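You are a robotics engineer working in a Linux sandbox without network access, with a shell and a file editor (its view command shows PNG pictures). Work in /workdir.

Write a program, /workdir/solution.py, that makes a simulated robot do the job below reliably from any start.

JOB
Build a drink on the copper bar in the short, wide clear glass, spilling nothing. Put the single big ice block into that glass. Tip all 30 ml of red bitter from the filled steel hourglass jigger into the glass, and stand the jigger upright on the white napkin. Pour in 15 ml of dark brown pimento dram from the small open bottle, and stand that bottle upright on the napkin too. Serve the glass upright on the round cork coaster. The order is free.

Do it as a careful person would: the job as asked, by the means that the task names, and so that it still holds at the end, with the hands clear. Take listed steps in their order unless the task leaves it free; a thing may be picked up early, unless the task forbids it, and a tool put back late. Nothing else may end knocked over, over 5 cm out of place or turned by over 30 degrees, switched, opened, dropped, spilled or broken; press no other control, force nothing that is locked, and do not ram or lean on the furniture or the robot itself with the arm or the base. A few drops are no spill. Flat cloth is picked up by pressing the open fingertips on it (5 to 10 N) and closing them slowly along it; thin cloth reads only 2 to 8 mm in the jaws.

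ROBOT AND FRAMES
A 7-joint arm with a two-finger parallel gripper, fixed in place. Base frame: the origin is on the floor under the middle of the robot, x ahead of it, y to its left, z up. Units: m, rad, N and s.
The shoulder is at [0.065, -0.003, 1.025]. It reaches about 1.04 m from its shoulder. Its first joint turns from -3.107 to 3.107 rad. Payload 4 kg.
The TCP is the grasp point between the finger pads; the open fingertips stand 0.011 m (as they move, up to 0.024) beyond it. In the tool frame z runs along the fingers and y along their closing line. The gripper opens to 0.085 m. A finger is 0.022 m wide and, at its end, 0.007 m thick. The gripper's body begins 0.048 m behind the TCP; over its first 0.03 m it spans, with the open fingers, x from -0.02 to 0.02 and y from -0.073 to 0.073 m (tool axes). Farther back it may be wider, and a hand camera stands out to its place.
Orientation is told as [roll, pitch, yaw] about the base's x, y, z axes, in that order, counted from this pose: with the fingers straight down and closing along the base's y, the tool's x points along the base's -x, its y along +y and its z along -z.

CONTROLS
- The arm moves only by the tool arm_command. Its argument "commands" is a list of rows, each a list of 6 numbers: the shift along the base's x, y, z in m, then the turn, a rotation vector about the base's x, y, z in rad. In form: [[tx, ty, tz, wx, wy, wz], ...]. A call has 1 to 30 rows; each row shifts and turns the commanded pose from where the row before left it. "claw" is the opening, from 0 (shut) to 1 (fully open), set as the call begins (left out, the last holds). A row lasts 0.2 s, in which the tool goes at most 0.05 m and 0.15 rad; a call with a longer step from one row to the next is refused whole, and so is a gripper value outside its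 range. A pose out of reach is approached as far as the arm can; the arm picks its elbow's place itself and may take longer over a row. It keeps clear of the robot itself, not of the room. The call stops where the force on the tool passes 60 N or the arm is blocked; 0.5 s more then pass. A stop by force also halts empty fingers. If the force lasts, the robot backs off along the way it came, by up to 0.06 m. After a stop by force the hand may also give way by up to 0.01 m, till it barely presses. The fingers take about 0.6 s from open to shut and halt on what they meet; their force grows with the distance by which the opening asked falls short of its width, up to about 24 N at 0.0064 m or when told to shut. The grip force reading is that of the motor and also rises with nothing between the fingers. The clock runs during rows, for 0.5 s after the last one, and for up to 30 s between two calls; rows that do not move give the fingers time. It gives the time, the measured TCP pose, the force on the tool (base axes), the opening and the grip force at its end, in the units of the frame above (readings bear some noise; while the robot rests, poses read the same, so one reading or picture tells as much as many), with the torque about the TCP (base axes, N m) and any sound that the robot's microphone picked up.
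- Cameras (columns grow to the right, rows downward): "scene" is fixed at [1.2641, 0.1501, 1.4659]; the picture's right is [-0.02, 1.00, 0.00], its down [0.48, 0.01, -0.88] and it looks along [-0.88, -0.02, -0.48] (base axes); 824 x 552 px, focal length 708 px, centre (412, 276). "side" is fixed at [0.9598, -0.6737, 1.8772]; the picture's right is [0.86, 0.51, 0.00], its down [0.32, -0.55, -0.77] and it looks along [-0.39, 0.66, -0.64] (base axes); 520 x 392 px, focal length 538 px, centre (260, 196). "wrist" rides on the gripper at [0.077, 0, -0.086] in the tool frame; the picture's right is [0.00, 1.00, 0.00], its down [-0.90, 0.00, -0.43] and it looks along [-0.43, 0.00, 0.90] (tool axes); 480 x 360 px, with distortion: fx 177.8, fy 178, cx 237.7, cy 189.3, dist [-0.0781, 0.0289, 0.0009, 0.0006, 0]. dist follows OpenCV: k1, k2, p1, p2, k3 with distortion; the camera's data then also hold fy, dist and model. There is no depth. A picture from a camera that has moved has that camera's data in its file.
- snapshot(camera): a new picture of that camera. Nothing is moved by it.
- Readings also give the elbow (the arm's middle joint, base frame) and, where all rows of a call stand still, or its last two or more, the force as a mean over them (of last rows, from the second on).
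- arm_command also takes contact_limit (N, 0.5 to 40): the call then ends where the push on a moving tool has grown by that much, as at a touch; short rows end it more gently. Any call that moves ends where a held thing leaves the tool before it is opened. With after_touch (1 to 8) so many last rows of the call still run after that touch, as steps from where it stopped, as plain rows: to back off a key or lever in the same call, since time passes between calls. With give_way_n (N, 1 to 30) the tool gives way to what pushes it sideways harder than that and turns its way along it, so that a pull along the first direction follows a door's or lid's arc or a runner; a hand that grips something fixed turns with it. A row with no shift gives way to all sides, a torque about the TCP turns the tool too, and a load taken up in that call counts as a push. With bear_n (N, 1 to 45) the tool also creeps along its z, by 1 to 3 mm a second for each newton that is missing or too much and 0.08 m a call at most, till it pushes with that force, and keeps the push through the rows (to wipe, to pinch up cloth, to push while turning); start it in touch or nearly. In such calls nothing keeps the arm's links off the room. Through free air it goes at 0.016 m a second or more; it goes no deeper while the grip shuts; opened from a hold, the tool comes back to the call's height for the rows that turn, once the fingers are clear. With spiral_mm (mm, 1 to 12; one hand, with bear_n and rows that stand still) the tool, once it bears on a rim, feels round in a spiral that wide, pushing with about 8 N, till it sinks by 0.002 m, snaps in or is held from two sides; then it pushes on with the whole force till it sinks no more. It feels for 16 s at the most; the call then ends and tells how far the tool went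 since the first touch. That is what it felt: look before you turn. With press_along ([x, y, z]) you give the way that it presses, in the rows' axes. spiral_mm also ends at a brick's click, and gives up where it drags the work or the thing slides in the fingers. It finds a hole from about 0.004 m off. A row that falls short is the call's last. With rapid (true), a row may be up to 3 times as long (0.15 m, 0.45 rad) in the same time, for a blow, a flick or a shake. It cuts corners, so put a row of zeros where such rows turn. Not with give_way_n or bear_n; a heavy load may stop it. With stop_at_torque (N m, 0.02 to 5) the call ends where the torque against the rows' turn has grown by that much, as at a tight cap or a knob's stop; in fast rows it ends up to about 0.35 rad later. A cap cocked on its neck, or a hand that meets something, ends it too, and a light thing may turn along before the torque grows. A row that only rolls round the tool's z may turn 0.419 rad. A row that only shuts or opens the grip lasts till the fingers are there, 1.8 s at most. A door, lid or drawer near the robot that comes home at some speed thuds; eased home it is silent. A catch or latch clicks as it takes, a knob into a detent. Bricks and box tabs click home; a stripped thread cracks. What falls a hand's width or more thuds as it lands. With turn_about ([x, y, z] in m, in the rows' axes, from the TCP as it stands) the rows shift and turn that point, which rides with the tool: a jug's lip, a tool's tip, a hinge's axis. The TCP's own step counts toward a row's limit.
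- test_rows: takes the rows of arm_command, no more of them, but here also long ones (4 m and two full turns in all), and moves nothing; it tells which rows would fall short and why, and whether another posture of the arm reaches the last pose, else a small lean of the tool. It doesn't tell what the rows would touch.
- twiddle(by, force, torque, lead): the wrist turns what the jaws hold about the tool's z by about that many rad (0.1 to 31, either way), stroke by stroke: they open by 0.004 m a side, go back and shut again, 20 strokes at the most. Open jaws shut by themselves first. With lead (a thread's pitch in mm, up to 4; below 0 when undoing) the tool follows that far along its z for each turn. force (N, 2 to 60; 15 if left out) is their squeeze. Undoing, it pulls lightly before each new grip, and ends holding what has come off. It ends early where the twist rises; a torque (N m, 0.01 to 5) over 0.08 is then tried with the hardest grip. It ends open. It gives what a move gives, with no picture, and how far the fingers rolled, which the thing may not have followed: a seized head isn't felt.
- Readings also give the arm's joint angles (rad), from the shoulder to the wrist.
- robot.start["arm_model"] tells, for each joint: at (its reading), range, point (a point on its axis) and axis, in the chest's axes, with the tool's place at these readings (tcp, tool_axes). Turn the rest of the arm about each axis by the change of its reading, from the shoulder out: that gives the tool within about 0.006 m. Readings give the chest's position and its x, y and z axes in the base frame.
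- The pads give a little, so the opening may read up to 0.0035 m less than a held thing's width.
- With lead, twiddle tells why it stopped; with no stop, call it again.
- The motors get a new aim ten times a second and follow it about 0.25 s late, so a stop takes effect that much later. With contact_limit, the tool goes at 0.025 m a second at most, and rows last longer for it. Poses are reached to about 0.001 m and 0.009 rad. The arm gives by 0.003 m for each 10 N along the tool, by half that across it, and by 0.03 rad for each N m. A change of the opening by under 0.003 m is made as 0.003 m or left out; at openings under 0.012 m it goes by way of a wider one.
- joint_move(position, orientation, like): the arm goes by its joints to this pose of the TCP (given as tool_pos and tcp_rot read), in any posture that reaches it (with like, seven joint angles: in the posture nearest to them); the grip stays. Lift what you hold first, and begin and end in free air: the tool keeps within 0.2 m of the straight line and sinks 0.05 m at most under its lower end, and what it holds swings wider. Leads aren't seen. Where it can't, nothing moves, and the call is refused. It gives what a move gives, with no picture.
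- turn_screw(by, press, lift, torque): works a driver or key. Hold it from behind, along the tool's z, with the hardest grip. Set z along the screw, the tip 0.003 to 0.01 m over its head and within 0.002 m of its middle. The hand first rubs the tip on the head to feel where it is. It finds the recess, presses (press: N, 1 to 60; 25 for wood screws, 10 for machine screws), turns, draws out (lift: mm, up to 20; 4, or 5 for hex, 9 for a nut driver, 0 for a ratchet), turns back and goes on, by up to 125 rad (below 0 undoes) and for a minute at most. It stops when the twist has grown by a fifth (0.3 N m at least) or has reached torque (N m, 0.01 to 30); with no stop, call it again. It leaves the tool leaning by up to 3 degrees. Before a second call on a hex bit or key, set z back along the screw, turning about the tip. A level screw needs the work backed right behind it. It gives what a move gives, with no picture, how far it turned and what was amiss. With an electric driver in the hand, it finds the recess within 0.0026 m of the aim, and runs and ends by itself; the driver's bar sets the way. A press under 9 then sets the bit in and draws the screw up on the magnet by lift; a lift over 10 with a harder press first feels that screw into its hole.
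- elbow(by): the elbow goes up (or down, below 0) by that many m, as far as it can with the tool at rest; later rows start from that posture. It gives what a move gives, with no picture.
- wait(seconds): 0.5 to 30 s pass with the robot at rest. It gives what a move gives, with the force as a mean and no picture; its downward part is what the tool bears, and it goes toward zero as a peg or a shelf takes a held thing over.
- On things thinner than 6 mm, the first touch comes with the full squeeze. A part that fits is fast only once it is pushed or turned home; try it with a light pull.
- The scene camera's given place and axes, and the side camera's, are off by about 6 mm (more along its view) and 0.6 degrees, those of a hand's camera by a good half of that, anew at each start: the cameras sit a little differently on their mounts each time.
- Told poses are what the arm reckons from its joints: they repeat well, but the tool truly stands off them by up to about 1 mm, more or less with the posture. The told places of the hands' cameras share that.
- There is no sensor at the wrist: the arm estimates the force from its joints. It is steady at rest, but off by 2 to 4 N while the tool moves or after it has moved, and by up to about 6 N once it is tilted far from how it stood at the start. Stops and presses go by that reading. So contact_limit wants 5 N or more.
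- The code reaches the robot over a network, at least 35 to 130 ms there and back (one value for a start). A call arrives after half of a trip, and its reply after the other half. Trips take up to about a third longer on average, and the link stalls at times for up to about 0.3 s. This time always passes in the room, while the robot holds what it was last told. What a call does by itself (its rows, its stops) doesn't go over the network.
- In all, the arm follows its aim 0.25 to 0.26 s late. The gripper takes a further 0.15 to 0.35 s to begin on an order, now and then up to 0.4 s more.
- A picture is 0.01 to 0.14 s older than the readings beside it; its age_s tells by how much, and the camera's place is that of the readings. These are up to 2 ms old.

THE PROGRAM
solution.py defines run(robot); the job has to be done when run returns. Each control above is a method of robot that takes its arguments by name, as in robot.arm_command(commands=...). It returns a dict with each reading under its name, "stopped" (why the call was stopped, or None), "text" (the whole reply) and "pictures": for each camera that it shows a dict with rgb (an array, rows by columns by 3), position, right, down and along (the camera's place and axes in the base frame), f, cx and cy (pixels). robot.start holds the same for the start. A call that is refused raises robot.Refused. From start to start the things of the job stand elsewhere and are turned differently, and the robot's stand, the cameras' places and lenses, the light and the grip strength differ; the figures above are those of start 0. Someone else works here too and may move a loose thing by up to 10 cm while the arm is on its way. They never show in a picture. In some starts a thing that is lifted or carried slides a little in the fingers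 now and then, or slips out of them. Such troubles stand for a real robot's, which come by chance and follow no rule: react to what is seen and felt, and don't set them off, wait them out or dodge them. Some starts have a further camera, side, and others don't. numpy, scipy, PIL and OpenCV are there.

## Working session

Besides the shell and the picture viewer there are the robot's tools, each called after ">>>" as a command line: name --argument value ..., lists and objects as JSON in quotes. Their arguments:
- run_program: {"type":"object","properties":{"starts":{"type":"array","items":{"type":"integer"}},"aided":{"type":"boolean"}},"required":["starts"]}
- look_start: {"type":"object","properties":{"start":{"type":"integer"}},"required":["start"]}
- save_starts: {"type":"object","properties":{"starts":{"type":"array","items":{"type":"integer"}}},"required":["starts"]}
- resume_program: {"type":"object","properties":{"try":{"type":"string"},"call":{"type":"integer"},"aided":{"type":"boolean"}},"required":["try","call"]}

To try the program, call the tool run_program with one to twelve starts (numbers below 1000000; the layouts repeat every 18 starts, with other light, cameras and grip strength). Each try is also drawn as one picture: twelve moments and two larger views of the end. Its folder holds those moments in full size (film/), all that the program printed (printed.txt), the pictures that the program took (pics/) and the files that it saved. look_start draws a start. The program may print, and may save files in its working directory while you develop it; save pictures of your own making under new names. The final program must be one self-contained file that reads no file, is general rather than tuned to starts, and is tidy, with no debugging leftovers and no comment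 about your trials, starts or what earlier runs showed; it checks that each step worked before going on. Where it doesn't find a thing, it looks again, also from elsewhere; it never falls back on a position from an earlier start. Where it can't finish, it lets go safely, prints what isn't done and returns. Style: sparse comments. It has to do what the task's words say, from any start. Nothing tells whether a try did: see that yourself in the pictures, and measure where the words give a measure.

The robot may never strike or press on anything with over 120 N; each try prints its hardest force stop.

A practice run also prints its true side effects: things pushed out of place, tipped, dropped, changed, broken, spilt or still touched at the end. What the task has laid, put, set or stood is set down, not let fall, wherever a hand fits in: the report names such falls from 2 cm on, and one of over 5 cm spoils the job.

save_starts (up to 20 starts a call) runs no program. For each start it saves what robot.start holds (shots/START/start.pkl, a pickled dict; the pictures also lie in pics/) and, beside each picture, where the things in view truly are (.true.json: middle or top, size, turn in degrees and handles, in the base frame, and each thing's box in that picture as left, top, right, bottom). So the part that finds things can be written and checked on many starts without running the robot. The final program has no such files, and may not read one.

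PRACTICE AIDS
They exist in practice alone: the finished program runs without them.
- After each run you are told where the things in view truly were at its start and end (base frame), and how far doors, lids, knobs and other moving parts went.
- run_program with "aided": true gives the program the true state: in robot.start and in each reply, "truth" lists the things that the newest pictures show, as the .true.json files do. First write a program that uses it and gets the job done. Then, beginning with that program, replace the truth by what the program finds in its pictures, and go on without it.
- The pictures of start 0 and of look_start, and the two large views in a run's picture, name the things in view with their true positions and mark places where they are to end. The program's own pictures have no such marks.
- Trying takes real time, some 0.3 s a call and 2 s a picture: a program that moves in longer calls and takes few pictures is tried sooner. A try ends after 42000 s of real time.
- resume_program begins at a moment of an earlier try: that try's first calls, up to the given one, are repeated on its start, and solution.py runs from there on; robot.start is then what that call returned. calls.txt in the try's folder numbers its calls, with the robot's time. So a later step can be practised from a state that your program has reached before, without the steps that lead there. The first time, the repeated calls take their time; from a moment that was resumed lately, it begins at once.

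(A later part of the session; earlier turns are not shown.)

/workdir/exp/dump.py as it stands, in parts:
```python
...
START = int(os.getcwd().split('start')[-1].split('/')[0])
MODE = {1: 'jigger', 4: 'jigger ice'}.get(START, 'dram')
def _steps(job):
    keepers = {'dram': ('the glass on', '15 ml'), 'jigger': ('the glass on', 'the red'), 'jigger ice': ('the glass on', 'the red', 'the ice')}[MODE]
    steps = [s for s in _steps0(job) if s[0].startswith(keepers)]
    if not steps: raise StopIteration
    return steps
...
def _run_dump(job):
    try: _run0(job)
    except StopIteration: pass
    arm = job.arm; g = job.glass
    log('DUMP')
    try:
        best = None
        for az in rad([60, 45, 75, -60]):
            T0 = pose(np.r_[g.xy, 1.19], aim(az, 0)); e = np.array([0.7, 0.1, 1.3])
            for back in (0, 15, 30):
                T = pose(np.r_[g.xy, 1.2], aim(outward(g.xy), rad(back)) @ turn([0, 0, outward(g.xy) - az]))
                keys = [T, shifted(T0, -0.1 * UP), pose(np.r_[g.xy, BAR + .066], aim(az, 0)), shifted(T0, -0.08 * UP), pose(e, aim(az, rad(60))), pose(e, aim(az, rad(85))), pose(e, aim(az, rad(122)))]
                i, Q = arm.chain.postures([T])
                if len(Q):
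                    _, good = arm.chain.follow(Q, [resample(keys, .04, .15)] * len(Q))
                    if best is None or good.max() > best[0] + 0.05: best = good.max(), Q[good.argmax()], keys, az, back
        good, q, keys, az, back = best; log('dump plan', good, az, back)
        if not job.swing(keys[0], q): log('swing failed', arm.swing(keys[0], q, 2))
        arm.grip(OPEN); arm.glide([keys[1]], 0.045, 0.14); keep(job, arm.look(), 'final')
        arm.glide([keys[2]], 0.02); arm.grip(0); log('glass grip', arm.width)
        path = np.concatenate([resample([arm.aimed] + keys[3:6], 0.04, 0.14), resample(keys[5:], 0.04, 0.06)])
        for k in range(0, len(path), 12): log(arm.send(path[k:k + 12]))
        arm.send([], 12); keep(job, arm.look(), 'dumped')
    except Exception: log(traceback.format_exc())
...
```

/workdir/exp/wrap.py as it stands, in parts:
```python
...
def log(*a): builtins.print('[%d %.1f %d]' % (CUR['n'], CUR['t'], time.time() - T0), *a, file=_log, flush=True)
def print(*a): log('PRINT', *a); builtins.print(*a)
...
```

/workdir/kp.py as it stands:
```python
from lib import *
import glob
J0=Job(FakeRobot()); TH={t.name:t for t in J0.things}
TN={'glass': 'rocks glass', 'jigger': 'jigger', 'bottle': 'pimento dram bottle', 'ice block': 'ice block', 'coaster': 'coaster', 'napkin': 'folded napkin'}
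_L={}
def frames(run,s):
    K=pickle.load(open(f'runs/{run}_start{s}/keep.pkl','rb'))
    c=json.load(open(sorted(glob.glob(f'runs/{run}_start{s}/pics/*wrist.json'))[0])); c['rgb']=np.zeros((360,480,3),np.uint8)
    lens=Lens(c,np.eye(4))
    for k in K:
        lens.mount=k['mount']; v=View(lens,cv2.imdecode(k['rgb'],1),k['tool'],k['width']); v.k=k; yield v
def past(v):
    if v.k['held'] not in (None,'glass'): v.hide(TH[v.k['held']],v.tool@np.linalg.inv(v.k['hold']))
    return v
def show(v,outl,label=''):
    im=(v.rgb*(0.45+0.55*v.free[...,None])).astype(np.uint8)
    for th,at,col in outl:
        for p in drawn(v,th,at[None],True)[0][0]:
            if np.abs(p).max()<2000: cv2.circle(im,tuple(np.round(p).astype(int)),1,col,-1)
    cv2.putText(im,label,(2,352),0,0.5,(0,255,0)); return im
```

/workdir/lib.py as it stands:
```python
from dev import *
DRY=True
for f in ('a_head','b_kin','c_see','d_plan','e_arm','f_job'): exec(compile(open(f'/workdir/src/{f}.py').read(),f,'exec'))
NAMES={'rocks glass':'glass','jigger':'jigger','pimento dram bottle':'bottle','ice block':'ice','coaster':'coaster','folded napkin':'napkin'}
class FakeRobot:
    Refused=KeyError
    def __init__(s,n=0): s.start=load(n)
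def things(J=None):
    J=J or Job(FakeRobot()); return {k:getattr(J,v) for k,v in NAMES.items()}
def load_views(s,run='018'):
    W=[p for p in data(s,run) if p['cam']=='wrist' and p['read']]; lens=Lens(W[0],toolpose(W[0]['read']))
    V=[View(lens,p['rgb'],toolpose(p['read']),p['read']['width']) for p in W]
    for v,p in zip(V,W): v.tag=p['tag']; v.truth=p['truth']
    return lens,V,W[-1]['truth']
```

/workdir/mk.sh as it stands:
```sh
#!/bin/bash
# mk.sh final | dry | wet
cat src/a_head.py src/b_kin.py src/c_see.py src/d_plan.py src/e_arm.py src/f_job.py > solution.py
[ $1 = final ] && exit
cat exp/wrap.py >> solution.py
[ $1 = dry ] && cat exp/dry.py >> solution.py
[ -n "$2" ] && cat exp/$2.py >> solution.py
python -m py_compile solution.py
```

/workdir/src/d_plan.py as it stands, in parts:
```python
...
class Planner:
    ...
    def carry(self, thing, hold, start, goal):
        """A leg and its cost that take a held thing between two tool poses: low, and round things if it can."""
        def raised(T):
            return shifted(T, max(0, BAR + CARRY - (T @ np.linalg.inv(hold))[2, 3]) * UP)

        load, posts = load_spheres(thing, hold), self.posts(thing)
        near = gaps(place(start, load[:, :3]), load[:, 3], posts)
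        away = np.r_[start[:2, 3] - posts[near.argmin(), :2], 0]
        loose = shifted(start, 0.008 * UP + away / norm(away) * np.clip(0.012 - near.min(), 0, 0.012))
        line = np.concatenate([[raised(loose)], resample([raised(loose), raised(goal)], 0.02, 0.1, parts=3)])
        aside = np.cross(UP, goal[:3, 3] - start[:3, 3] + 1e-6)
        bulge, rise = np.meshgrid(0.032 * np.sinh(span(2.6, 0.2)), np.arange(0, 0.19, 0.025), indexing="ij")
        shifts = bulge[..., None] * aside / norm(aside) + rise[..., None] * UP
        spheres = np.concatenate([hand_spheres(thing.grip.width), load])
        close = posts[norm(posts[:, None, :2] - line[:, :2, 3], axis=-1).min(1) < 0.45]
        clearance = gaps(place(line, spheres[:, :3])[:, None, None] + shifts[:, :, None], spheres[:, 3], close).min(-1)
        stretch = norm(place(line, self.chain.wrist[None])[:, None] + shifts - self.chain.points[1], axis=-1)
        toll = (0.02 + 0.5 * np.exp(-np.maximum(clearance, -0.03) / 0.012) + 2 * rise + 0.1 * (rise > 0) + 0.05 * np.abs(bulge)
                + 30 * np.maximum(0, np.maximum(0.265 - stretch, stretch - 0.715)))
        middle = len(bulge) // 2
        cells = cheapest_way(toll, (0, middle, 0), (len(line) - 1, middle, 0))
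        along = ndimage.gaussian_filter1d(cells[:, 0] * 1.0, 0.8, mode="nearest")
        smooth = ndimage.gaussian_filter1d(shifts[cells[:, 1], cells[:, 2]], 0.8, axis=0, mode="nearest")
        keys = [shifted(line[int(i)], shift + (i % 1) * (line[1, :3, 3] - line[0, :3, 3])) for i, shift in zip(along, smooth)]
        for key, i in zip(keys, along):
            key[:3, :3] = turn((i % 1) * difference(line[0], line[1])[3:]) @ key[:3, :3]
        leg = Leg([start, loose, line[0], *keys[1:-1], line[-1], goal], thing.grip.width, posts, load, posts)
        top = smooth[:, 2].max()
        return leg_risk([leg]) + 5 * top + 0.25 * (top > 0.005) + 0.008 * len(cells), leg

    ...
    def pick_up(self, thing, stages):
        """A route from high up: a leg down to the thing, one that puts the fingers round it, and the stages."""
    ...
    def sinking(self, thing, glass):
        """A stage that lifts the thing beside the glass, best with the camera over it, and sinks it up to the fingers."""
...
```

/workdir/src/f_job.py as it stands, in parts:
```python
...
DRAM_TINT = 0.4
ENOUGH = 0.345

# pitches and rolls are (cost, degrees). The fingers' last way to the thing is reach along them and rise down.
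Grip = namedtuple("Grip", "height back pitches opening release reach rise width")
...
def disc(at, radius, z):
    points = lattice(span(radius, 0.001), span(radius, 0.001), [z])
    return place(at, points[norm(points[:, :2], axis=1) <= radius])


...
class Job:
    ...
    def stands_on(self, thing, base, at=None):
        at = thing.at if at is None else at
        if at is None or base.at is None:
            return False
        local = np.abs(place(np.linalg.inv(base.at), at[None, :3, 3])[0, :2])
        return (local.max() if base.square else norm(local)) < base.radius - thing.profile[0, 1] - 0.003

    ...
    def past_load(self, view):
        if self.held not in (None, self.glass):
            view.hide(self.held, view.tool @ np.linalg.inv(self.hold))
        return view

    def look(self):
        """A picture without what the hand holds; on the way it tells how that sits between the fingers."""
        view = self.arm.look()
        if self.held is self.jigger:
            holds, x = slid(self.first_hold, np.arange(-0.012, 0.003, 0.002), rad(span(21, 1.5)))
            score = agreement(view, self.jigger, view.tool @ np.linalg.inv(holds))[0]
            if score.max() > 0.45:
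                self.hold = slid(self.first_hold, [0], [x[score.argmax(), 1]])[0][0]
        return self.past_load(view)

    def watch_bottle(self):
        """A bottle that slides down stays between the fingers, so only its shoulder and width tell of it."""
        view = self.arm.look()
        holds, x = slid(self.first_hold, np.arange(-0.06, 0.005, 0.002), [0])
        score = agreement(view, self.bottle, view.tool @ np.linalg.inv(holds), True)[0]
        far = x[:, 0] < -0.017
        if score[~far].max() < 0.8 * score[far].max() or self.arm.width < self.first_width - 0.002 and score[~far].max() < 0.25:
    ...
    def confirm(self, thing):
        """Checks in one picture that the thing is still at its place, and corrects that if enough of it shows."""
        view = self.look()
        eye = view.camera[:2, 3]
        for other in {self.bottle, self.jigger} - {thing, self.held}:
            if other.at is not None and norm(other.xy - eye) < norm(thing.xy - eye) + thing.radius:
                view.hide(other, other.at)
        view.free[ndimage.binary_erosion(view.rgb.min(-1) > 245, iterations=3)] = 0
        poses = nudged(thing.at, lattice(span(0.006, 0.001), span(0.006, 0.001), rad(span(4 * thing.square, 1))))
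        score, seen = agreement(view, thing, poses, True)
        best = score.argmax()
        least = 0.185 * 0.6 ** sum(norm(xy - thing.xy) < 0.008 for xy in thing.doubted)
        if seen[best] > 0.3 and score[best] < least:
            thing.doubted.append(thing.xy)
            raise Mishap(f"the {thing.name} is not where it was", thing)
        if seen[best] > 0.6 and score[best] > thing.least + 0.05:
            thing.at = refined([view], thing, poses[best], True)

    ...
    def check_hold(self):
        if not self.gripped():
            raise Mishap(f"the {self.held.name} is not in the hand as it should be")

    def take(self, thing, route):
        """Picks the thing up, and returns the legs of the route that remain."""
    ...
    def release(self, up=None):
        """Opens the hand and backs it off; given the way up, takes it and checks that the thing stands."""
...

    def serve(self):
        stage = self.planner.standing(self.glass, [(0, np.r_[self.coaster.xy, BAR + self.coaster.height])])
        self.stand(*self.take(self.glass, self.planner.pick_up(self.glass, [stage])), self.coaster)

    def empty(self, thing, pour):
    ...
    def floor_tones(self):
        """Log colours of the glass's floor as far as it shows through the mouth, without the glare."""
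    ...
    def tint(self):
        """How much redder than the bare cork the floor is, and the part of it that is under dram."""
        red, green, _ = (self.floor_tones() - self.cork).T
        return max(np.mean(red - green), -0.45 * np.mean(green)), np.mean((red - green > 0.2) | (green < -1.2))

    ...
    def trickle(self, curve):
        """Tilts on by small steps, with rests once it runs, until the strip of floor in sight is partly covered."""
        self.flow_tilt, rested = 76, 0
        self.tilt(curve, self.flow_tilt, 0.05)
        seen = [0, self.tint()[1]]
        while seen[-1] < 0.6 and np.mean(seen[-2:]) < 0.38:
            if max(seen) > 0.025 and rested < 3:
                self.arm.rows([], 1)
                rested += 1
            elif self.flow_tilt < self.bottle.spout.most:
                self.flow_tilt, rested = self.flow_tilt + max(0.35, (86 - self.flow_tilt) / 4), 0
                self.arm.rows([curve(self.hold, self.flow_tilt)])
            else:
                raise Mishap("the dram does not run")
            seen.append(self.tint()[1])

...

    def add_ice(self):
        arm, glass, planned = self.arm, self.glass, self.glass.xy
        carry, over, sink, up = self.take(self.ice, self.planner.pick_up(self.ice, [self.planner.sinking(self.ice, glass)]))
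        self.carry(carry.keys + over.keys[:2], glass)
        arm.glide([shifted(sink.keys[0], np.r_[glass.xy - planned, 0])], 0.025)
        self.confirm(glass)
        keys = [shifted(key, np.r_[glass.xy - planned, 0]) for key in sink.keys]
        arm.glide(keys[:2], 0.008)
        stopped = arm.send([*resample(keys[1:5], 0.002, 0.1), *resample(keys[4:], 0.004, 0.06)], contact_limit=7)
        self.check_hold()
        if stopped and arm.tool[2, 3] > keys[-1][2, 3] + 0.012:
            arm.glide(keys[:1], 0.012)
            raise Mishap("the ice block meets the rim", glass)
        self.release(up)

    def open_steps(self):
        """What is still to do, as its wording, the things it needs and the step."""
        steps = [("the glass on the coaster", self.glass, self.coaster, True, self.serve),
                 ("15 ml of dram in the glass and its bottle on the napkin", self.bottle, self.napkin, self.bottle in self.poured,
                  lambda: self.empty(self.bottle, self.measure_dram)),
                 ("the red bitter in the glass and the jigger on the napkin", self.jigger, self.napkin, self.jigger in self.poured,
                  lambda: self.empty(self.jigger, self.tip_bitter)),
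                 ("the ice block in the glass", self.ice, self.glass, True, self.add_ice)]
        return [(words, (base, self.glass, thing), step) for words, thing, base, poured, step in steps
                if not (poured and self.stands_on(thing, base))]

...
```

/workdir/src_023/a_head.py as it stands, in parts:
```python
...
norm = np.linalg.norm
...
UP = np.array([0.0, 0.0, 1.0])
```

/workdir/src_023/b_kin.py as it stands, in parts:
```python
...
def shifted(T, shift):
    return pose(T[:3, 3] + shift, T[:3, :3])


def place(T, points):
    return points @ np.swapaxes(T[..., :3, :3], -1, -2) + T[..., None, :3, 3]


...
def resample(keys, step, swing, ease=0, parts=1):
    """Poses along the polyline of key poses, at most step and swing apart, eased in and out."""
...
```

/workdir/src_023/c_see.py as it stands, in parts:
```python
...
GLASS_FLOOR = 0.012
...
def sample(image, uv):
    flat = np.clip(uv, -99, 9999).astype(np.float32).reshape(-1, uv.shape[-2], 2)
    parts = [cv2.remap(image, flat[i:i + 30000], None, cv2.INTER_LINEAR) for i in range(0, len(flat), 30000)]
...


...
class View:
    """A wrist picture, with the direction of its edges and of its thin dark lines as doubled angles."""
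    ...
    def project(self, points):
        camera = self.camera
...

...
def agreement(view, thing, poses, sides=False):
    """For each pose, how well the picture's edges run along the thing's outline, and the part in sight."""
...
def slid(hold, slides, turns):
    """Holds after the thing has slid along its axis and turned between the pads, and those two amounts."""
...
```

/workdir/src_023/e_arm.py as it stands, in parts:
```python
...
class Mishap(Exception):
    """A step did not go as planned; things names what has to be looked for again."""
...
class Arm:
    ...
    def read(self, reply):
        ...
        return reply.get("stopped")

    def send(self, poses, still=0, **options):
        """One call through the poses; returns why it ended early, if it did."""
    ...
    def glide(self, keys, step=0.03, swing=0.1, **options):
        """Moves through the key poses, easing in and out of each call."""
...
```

View /workdir/v/a.png

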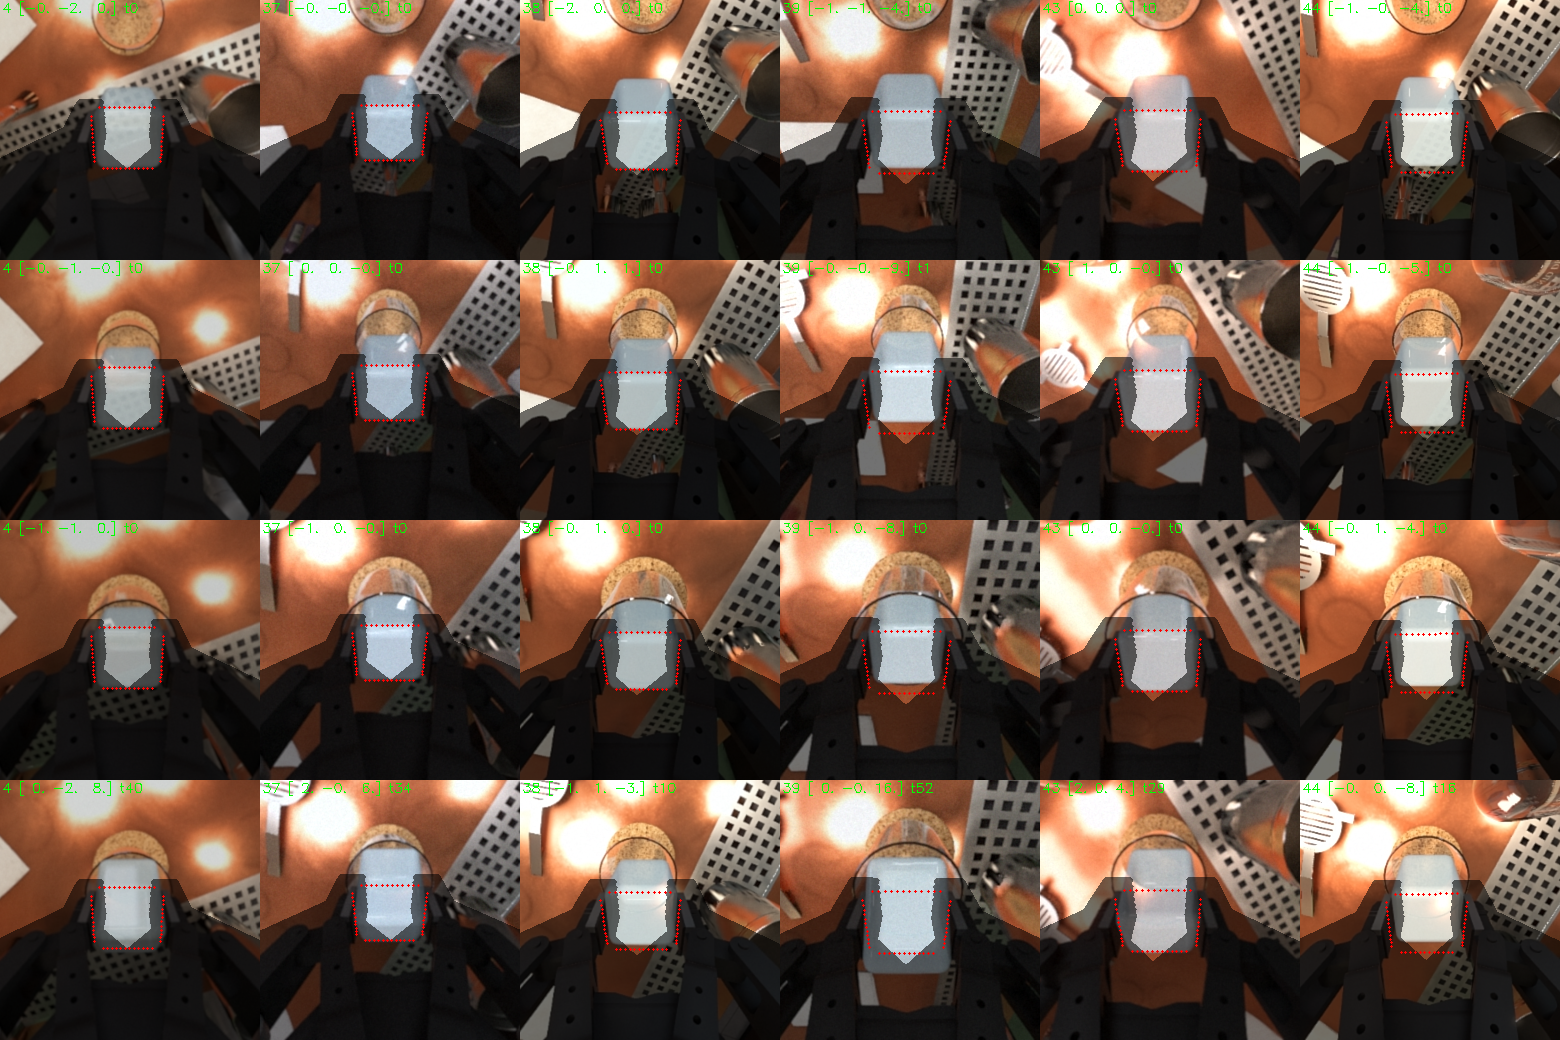

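```bash
cd /workdir; cat > h12.py <<'E'
from kp import *
ice=TH['ice block']; E=[]
for run,ss in (('024',(4,37,38,39,43,44,33,41,42,46)),('022',(0,2,3,5,9,10,12,13,14,15,16,17))):
  for s in ss:
    L=[]
    for v in frames(run,s):
        t=v.k['truth'].get('ice block')
        if v.k['held']!='ice block' or t['n']!=v.k['n'] or v.k['width']>.05 or not v.k['tag'].startswith('confirm'): continue
        at=v.tool@np.linalg.inv(v.k['hold']); d=place(np.linalg.inv(at),np.array([t['centre']]))[0]-[0,0,.031]
        if abs(t['tilt']-np.degrees(np.arccos(min(1,at[2,2]))))>3: continue
        holds,x=slid(v.k['hold'],np.arange(-.018,.0035,.001),[0]); v.free[:]=1
        sc=agreement(v,ice,v.tool@np.linalg.inv(holds))[0]; b=sc.argmax()
        o=np.abs(x[:,0]-x[b,0])>.0035
        L.append('%d/%.0f(%.0f)'%(round(x[b,0]*1e3),d[2]*1e3,(sc[b]-sc[o].max())*100)); E.append(x[b,0]*1e3-d[2]*1e3)
    print(run,s,*L[:14])
print(np.mean(E),np.std(E),np.min(E),np.max(E))
E
python h12.py
```

```text
024 4 0/0(14) -1/-0(21) 0/1(14) -1/-1(21) 0/0(14) -1/1(22) 0/-0(15) -1/0(21) 0/0(14) -1/0(20) 0/-0(15) -1/1(20) 0/-0(15) -2/0(23)
024 37 -2/-0(33) -2/-0(34) -2/-0(31) -2/0(31) -1/0(29) -2/-1(31) -2/-0(31) -2/-0(33) -2/0(33) -2/1(33) -2/0(32) -2/-0(32) -2/-1(32) -2/0(32)
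024 38 -1/0(32) -1/1(31) -1/1(32) -1/0(30) -1/-0(32) -1/0(30) -6/-4(30) -6/-5(34) -6/-4(31) -6/-4(34) -6/-4(31) -6/-5(33) -6/-4(32) -6/-4(30)
024 39 -5/-4(24) -9/-9(19) -12/-11(28) -12/-11(24)
024 43 -1/0(24) -1/-0(26) -1/1(24) -1/-1(25) -1/-0(23) -1/-0(24) -1/-0(24) -1/0(25) -1/-0(23) -1/0(27) -1/1(23) -1/1(26) -1/-0(22) -1/-0(25)
024 44 -6/-4(30) -6/-5(34) -6/-4(31) -6/-4(34) -6/-4(31) -6/-3(35) -6/-4(27) -5/-5(28)
024 33 0/0(23) 0/1(26)
024 41 -1/1(30) -1/1(31)
024 42 -4/-3(22) -4/-3(27)
024 46 -1/0(10) -1/-0(17)
022 0 1/0(15) 1/0(15)
022 2 -1/1(11) -1/1(12)
022 3 0/1(30) 0/1(31)
022 5 0/0(19) 0/0(20)
022 9 0/1(13) 0/1(13)
022 10 -1/0(25) -1/0(26)
022 12 -2/-1(30) -2/0(31)
022 13 0/-0(22) 0/-0(21)
022 14 -1/0(19) -1/0(19)
022 15 1/0(23) 1/0(24)
022 16 -1/1(18) -1/1(21)
022 17 -7/-5(18) -7/-5(18)
-1.197526256962824 0.7841349555583097 -2.600480630558077 0.7998826344470695
```

```bash
cd /workdir; cat > h13.py <<'E'
import re,glob,numpy as np,collections
G=collections.defaultdict(list)
for f in glob.glob('runs/02[1-4]_start*/log.txt'):
    for l in open(f):
        m=re.search(r'confirm (\w+)( block)? ([-\d.]+) seen ([\d.]+) .*?\[\s*([-\d.]+)\s+([-\d.]+)\s*\] -> .*?\[\s*([-\d.]+)\s+([-\d.]+)\s*\] (held)? ?z ([\d.]+)',l)
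        if not m: continue
        sc,seen=float(m[3]),float(m[4]); e=np.hypot(float(m[5]),float(m[6])); e2=np.hypot(float(m[7]),float(m[8]))
        if seen<=.3: continue
        G[m[1],bool(m[9]),seen>.8].append((sc,e,e2,f[5:17]))
for k in sorted(G):
    ok=sorted(a for a in G[k] if a[1]<7); bad=sorted(a for a in G[k] if a[1]>=7)
    print(k,len(ok),'ok low',[a[0] for a in ok[:8]],'err after p95/max %.1f %.1f'%(np.percentile([a[2] for a in ok],95),max(a[2] for a in ok)),'| moved',[(a[0],round(a[1])) for a in bad])
E
python h13.py
```

```text
('bottle', False, False) 45 ok low [0.52, 0.53, 0.54, 0.56, 0.56, 0.56, 0.57, 0.57] err after p95/max 3.8 6.5 | moved [(0.62, 11)]
('bottle', False, True) 84 ok low [0.5, 0.51, 0.52, 0.52, 0.53, 0.53, 0.53, 0.55] err after p95/max 4.0 5.8 | moved [(0.53, 9)]
('coaster', True, True) 46 ok low [0.35, 0.35, 0.36, 0.38, 0.38, 0.38, 0.38, 0.38] err after p95/max 6.8 8.7 | moved []
('glass', False, True) 204 ok low [0.33, 0.39, 0.41, 0.42, 0.43, 0.44, 0.44, 0.45] err after p95/max 2.2 8.2 | moved [(0.05, 62), (0.05, 62), (0.14, 53), (0.2, 17)]
('glass', True, False) 151 ok low [0.2, 0.33, 0.36, 0.37, 0.37, 0.37, 0.38, 0.38] err after p95/max 2.8 4.4 | moved [(0.16, 17)]
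('glass', True, True) 119 ok low [0.36, 0.39, 0.44, 0.45, 0.47, 0.48, 0.49, 0.5] err after p95/max 2.7 4.6 | moved [(0.21, 17)]
('ice', False, False) 5 ok low [0.24, 0.33, 0.45, 0.7, 0.79] err after p95/max 3.6 3.9 | moved []
('ice', False, True) 158 ok low [0.23, 0.24, 0.24, 0.27, 0.29, 0.33, 0.34, 0.36] err after p95/max 3.0 10.7 | moved [(0.36, 18), (0.48, 10), (0.55, 11), (0.69, 10), (0.69, 16), (0.71, 13)]
('jigger', False, False) 1 ok low [0.86] err after p95/max 2.2 2.2 | moved []
('jigger', False, True) 131 ok low [0.42, 0.42, 0.45, 0.45, 0.46, 0.48, 0.48, 0.49] err after p95/max 3.2 5.7 | moved [(0.68, 7), (0.69, 7), (0.86, 7)]
('napkin', True, False) 59 ok low [0.32, 0.5, 0.53, 0.53, 0.53, 0.54, 0.55, 0.55] err after p95/max 2.7 3.8 | moved [(0.12, 87)]
```

```bash
cd /workdir; python - <<'E'
p='src/d_plan.py'; s=open(p).read()
s=s.replace('away / norm(away) * np.clip','away / (norm(away) + 1e-6) * np.clip')
open(p,'w').write(s)
p='src/f_job.py'; s=open(p).read()
s=s.replace('''                self.hold = slid(self.first_hold, [0], [x[score.argmax(), 1]])[0][0]
        return self.past_load(view)
''','''                self.hold = slid(self.first_hold, [0], [x[score.argmax(), 1]])[0][0]
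        elif self.held is self.ice:
            whole = View(self.arm.lens, view.rgb, view.tool, self.arm.width)
            whole.free[:] = 1
            holds, x = slid(self.first_hold, np.arange(-0.018, 0.002, 0.001), [0])
            slide = x[agreement(whole, self.ice, view.tool @ np.linalg.inv(holds))[0].argmax(), 0]
            self.hold = slid(self.first_hold, [min(0, slide + ICE_BEVEL)], [0])[0][0]
        return self.past_load(view)
''')
s=s.replace('''ENOUGH = 0.345
''','''ENOUGH = 0.345
ICE_BEVEL = 0.001
''')
s=s.replace('''        least = 0.185 * 0.6 ** sum(''','''        least = np.interp(seen[best], (0.5, 0.9), (0.185, 0.25)) * 0.6 ** sum(''')
s=s.replace('''        if seen[best] > 0.6 and score[best] > thing.least + 0.05:''','''        if seen[best] > 0.6 and score[best] > thing.least + 0.05 and self.held is not self.glass:''')
old=s[s.index('    def add_ice('):s.index('    def open_steps(')]
new='''    def add_ice(self):
        arm, glass, planned = self.arm, self.glass, self.glass.xy
        carry, over, sink, up = self.take(self.ice, self.planner.pick_up(self.ice, [self.planner.sinking(self.ice, glass)]))

        def way_in():
            keys = [*(sink.keys[:-1] @ np.linalg.inv(self.first_hold) @ self.hold), sink.keys[-1]]
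            return [shifted(key, np.r_[glass.xy - planned, 0]) for key in keys]

        self.carry(carry.keys + over.keys[:2], glass)
        arm.glide(way_in()[:2], 0.02)
        self.confirm(glass)
        above, *keys = way_in()
        arm.glide(keys[:1], 0.008)
        stopped = arm.send([*resample(keys[:4], 0.002, 0.1), *resample(keys[3:], 0.004, 0.06)][:30], contact_limit=7)
        self.check_hold()
        if stopped and arm.tool[2, 3] > keys[-1][2, 3] + 0.012:
            arm.glide([shifted(above, 0.01 * UP)], 0.012)
            raise Mishap("the ice block meets the rim", glass)
        self.release(up)

'''
s=s.replace(old,new)
s=s.replace('''    def serve(self):
''','''    def serve(self):
        if self.stands_on(self.ice, self.glass):
            self.ice.at = None
''')
open(p,'w').write(s)
E
grep -n "def serve" -A6 src/f_job.py; grep -n "def edge_first" -A7 src/d_plan.py
```

```text
323:    def serve(self):
324-        if self.stands_on(self.ice, self.glass):
325-            self.ice.at = None
326-        stage = self.planner.standing(self.glass, [(0, np.r_[self.coaster.xy, BAR + self.coaster.height])])
327-        self.stand(*self.take(self.glass, self.planner.pick_up(self.glass, [stage])), self.coaster)
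328-
329-    def empty(self, thing, pour):
140:def edge_first(half, depth):
141-    """Poses of a block about the mouth of a glass that it only just fits.
142-
143-    Tilted, it dips one edge well inside the rim and leans that on the wall, so that the other edge is sure to pass."""
144-    steps = ((0, 0.036, 0), (-0.004, 0.01, 14), (-0.004, -0.005, 14), (0.003, -0.005, 14), (0, -0.014, 14), (0, -0.022, 0), (0, -depth, 0))
145-    return np.array([pose([-half - outwards, 0, z], turn([0, -rad(tilt), 0])) @ pose([half, 0, 0]) for outwards, z, tilt in steps])
146-
147-
```

```bash
cd /workdir; cat > h14.py <<'E'
from kp import *
J=J0
for run,ss in (('023',(7,8,11,19,21,24,26,28,6)),('022',(0,2,3,5,9,10,12,13,14,15,16,17))):
  for s in ss:
    tl=lambda v:np.degrees(np.arccos((v.tool@np.linalg.inv(v.k['hold']))[2,2]))
    V=[v for v in frames(run,s) if v.k['held']=='bottle' and v.k['tag'] in('covered','look') and tl(v)>66]
    L=[];I=[]
    for i,v in enumerate(V):
        past(v); J.look=lambda:v; J.glass.at=v.k['at']['glass']
        if i==0: J.cork=np.median(J.floor_tones(),0); uv=v.project(disc(J.glass.at,.03,GLASS_FLOOR)); c=sample(v.rgb,uv)[sample(v.free,uv)>.99]; ck=np.median(np.log(c[c.min(1)<200]+4.),0); continue
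        if tl(v)>75:
            uv=v.project(disc(J.glass.at,.03,GLASS_FLOOR)); c=sample(v.rgb,uv)[sample(v.free,uv)>.99]; r,g,b=(np.log(c[c.min(1)<200]+4.)-ck).T
            L.append((J.tint()[1],(g-r<-.2).mean(),len(J.floor_tones()),len(r),tl(v)))
        elif not I or v.k['t']-I[-1][1]<2.5: I.append((J.tint()[0],v.k['t']))
    L=np.array(L); dry=L[L[:,4]<85.5]
    print(run,'%2d'%s,'px %4d/%4d'%tuple(L[-1,2:4]),'dry max %.3f/%.3f'%(dry[:,0].max(),dry[:,1].max()),'new',*['%2d'%(x*100) for x in L[-6:,0]],'| old',*['%2d'%(x*100) for x in L[-6:,1]],'| tint %.2f'%np.mean([a[0] for a in I]))
E
python h14.py
```

```text
023  7 px 1214/1488 dry max 0.000/0.008 new  4  4 14  6 45 48 | old  5  6 12  7 40 44 | tint 0.27
023  8 px 1274/1533 dry max 0.000/0.006 new  6 18 19 13 21 51 | old  9 16 17 13 23 45 | tint 0.30
023 11 px 1329/1586 dry max 0.000/0.006 new 19 22 19 25 25 43 | old 18 22 20 21 29 40 | tint 0.21
023 19 px 1544/1817 dry max 0.000/0.005 new  1  3  5  9 27 41 | old  2  3  5 10 23 35 | tint 0.19
023 21 px 1139/1047 dry max 0.000/0.000 new  4  5  3 20 19 52 | old  4  5  3 20 21 52 | tint 0.29
023 24 px  446/ 721 dry max 0.000/0.010 new  5  3 13 18 31 46 | old 11  8 21 15 26 37 | tint 0.24
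023 26 px  946/1127 dry max 0.000/0.001 new  4  3  2 15 47 76 | old  4  4  3 13 39 61 | tint 0.32
023 28 px  888/ 812 dry max 0.000/0.000 new  2  3  2  3 33 48 | old  3  4  2  3 35 52 | tint 0.22
023  6 px  630/ 643 dry max 0.000/0.005 new  0  8  5  6  3 50 | old  0  9  6  8  3 45 | tint 0.05
022  0 px  813/ 823 dry max 0.000/0.007 new  5  1 18 27 33 67 | old  5  2 17 23 31 72 | tint 0.23
022  2 px  854/1011 dry max 0.000/0.007 new  0  5 16 38 46 51 | old  1  6 12 31 39 45 | tint 0.18
022  3 px 1110/1042 dry max 0.000/0.000 new  4  5  9 22 41 30 | old  3  6  9 24 41 29 | tint 0.28
022  5 px  668/ 816 dry max 0.000/0.015 new  7  7  4 21 15 79 | old 11  7  8 20 15 64 | tint 0.30
022  9 px 1190/1381 dry max 0.000/0.001 new  0  0  1  0 53 81 | old  0  0  1  0 46 70 | tint 0.49
022 10 px  854/ 825 dry max 0.000/0.000 new  7 12 38 41 37 29 | old  5 16 38 39 42 28 | tint 0.17
022 12 px 1014/1269 dry max 0.000/0.006 new  9  4 11 23 49 80 | old  8  3 12 17 40 70 | tint 0.27
022 13 px  859/ 826 dry max 0.000/0.005 new  7 23  5 10 30 71 | old  4 19  5 12 32 64 | tint 0.43
022 14 px  996/1220 dry max 0.000/0.007 new 12 41 23 24 59 69 | old 18 38 25 20 63 60 | tint 0.10
022 15 px 1031/1381 dry max 0.000/0.014 new  8  8 29  6 23 79 | old 14  8 31 11 22 70 | tint 0.36
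022 16 px 1182/1363 dry max 0.000/0.008 new  1 13 18 59 41 27 | old  2 12 19 53 39 23 | tint 0.17
022 17 px 1164/1396 dry max 0.000/0.005 new 33 13 32 18 48 43 | old 26 10 34 13 42 33 | tint 0.37
```

```bash
cd /workdir; sed -i 's/while seen\[-1\] < 0.6 and np.mean(seen\[-2:\]) < 0.38:/while seen[-1] < 0.48 and np.mean(seen[-2:]) < 0.31:/' src/f_job.py; python - <<'E'
p='/workdir/exp/dump.py'; s=open(p).read()
s=s.replace("MODE = {1: 'jigger', 4: 'jigger ice'}.get(START, 'dram')","MODE = 'ice' if START in (38, 39, 44) else 'dram'")
s=s.replace("'jigger': ('the glass on', 'the red'),","'ice': ('the glass on', 'the ice'),")
s=s.replace("    arm = job.arm; g = job.glass\n","    if MODE == 'ice': return log('ICE END', TR['ice block'], TR['rocks glass'])\n    arm = job.arm; g = job.glass\n")
open(p,'w').write(s)
E
./mk.sh wet dump
```

```text
(no output)
```

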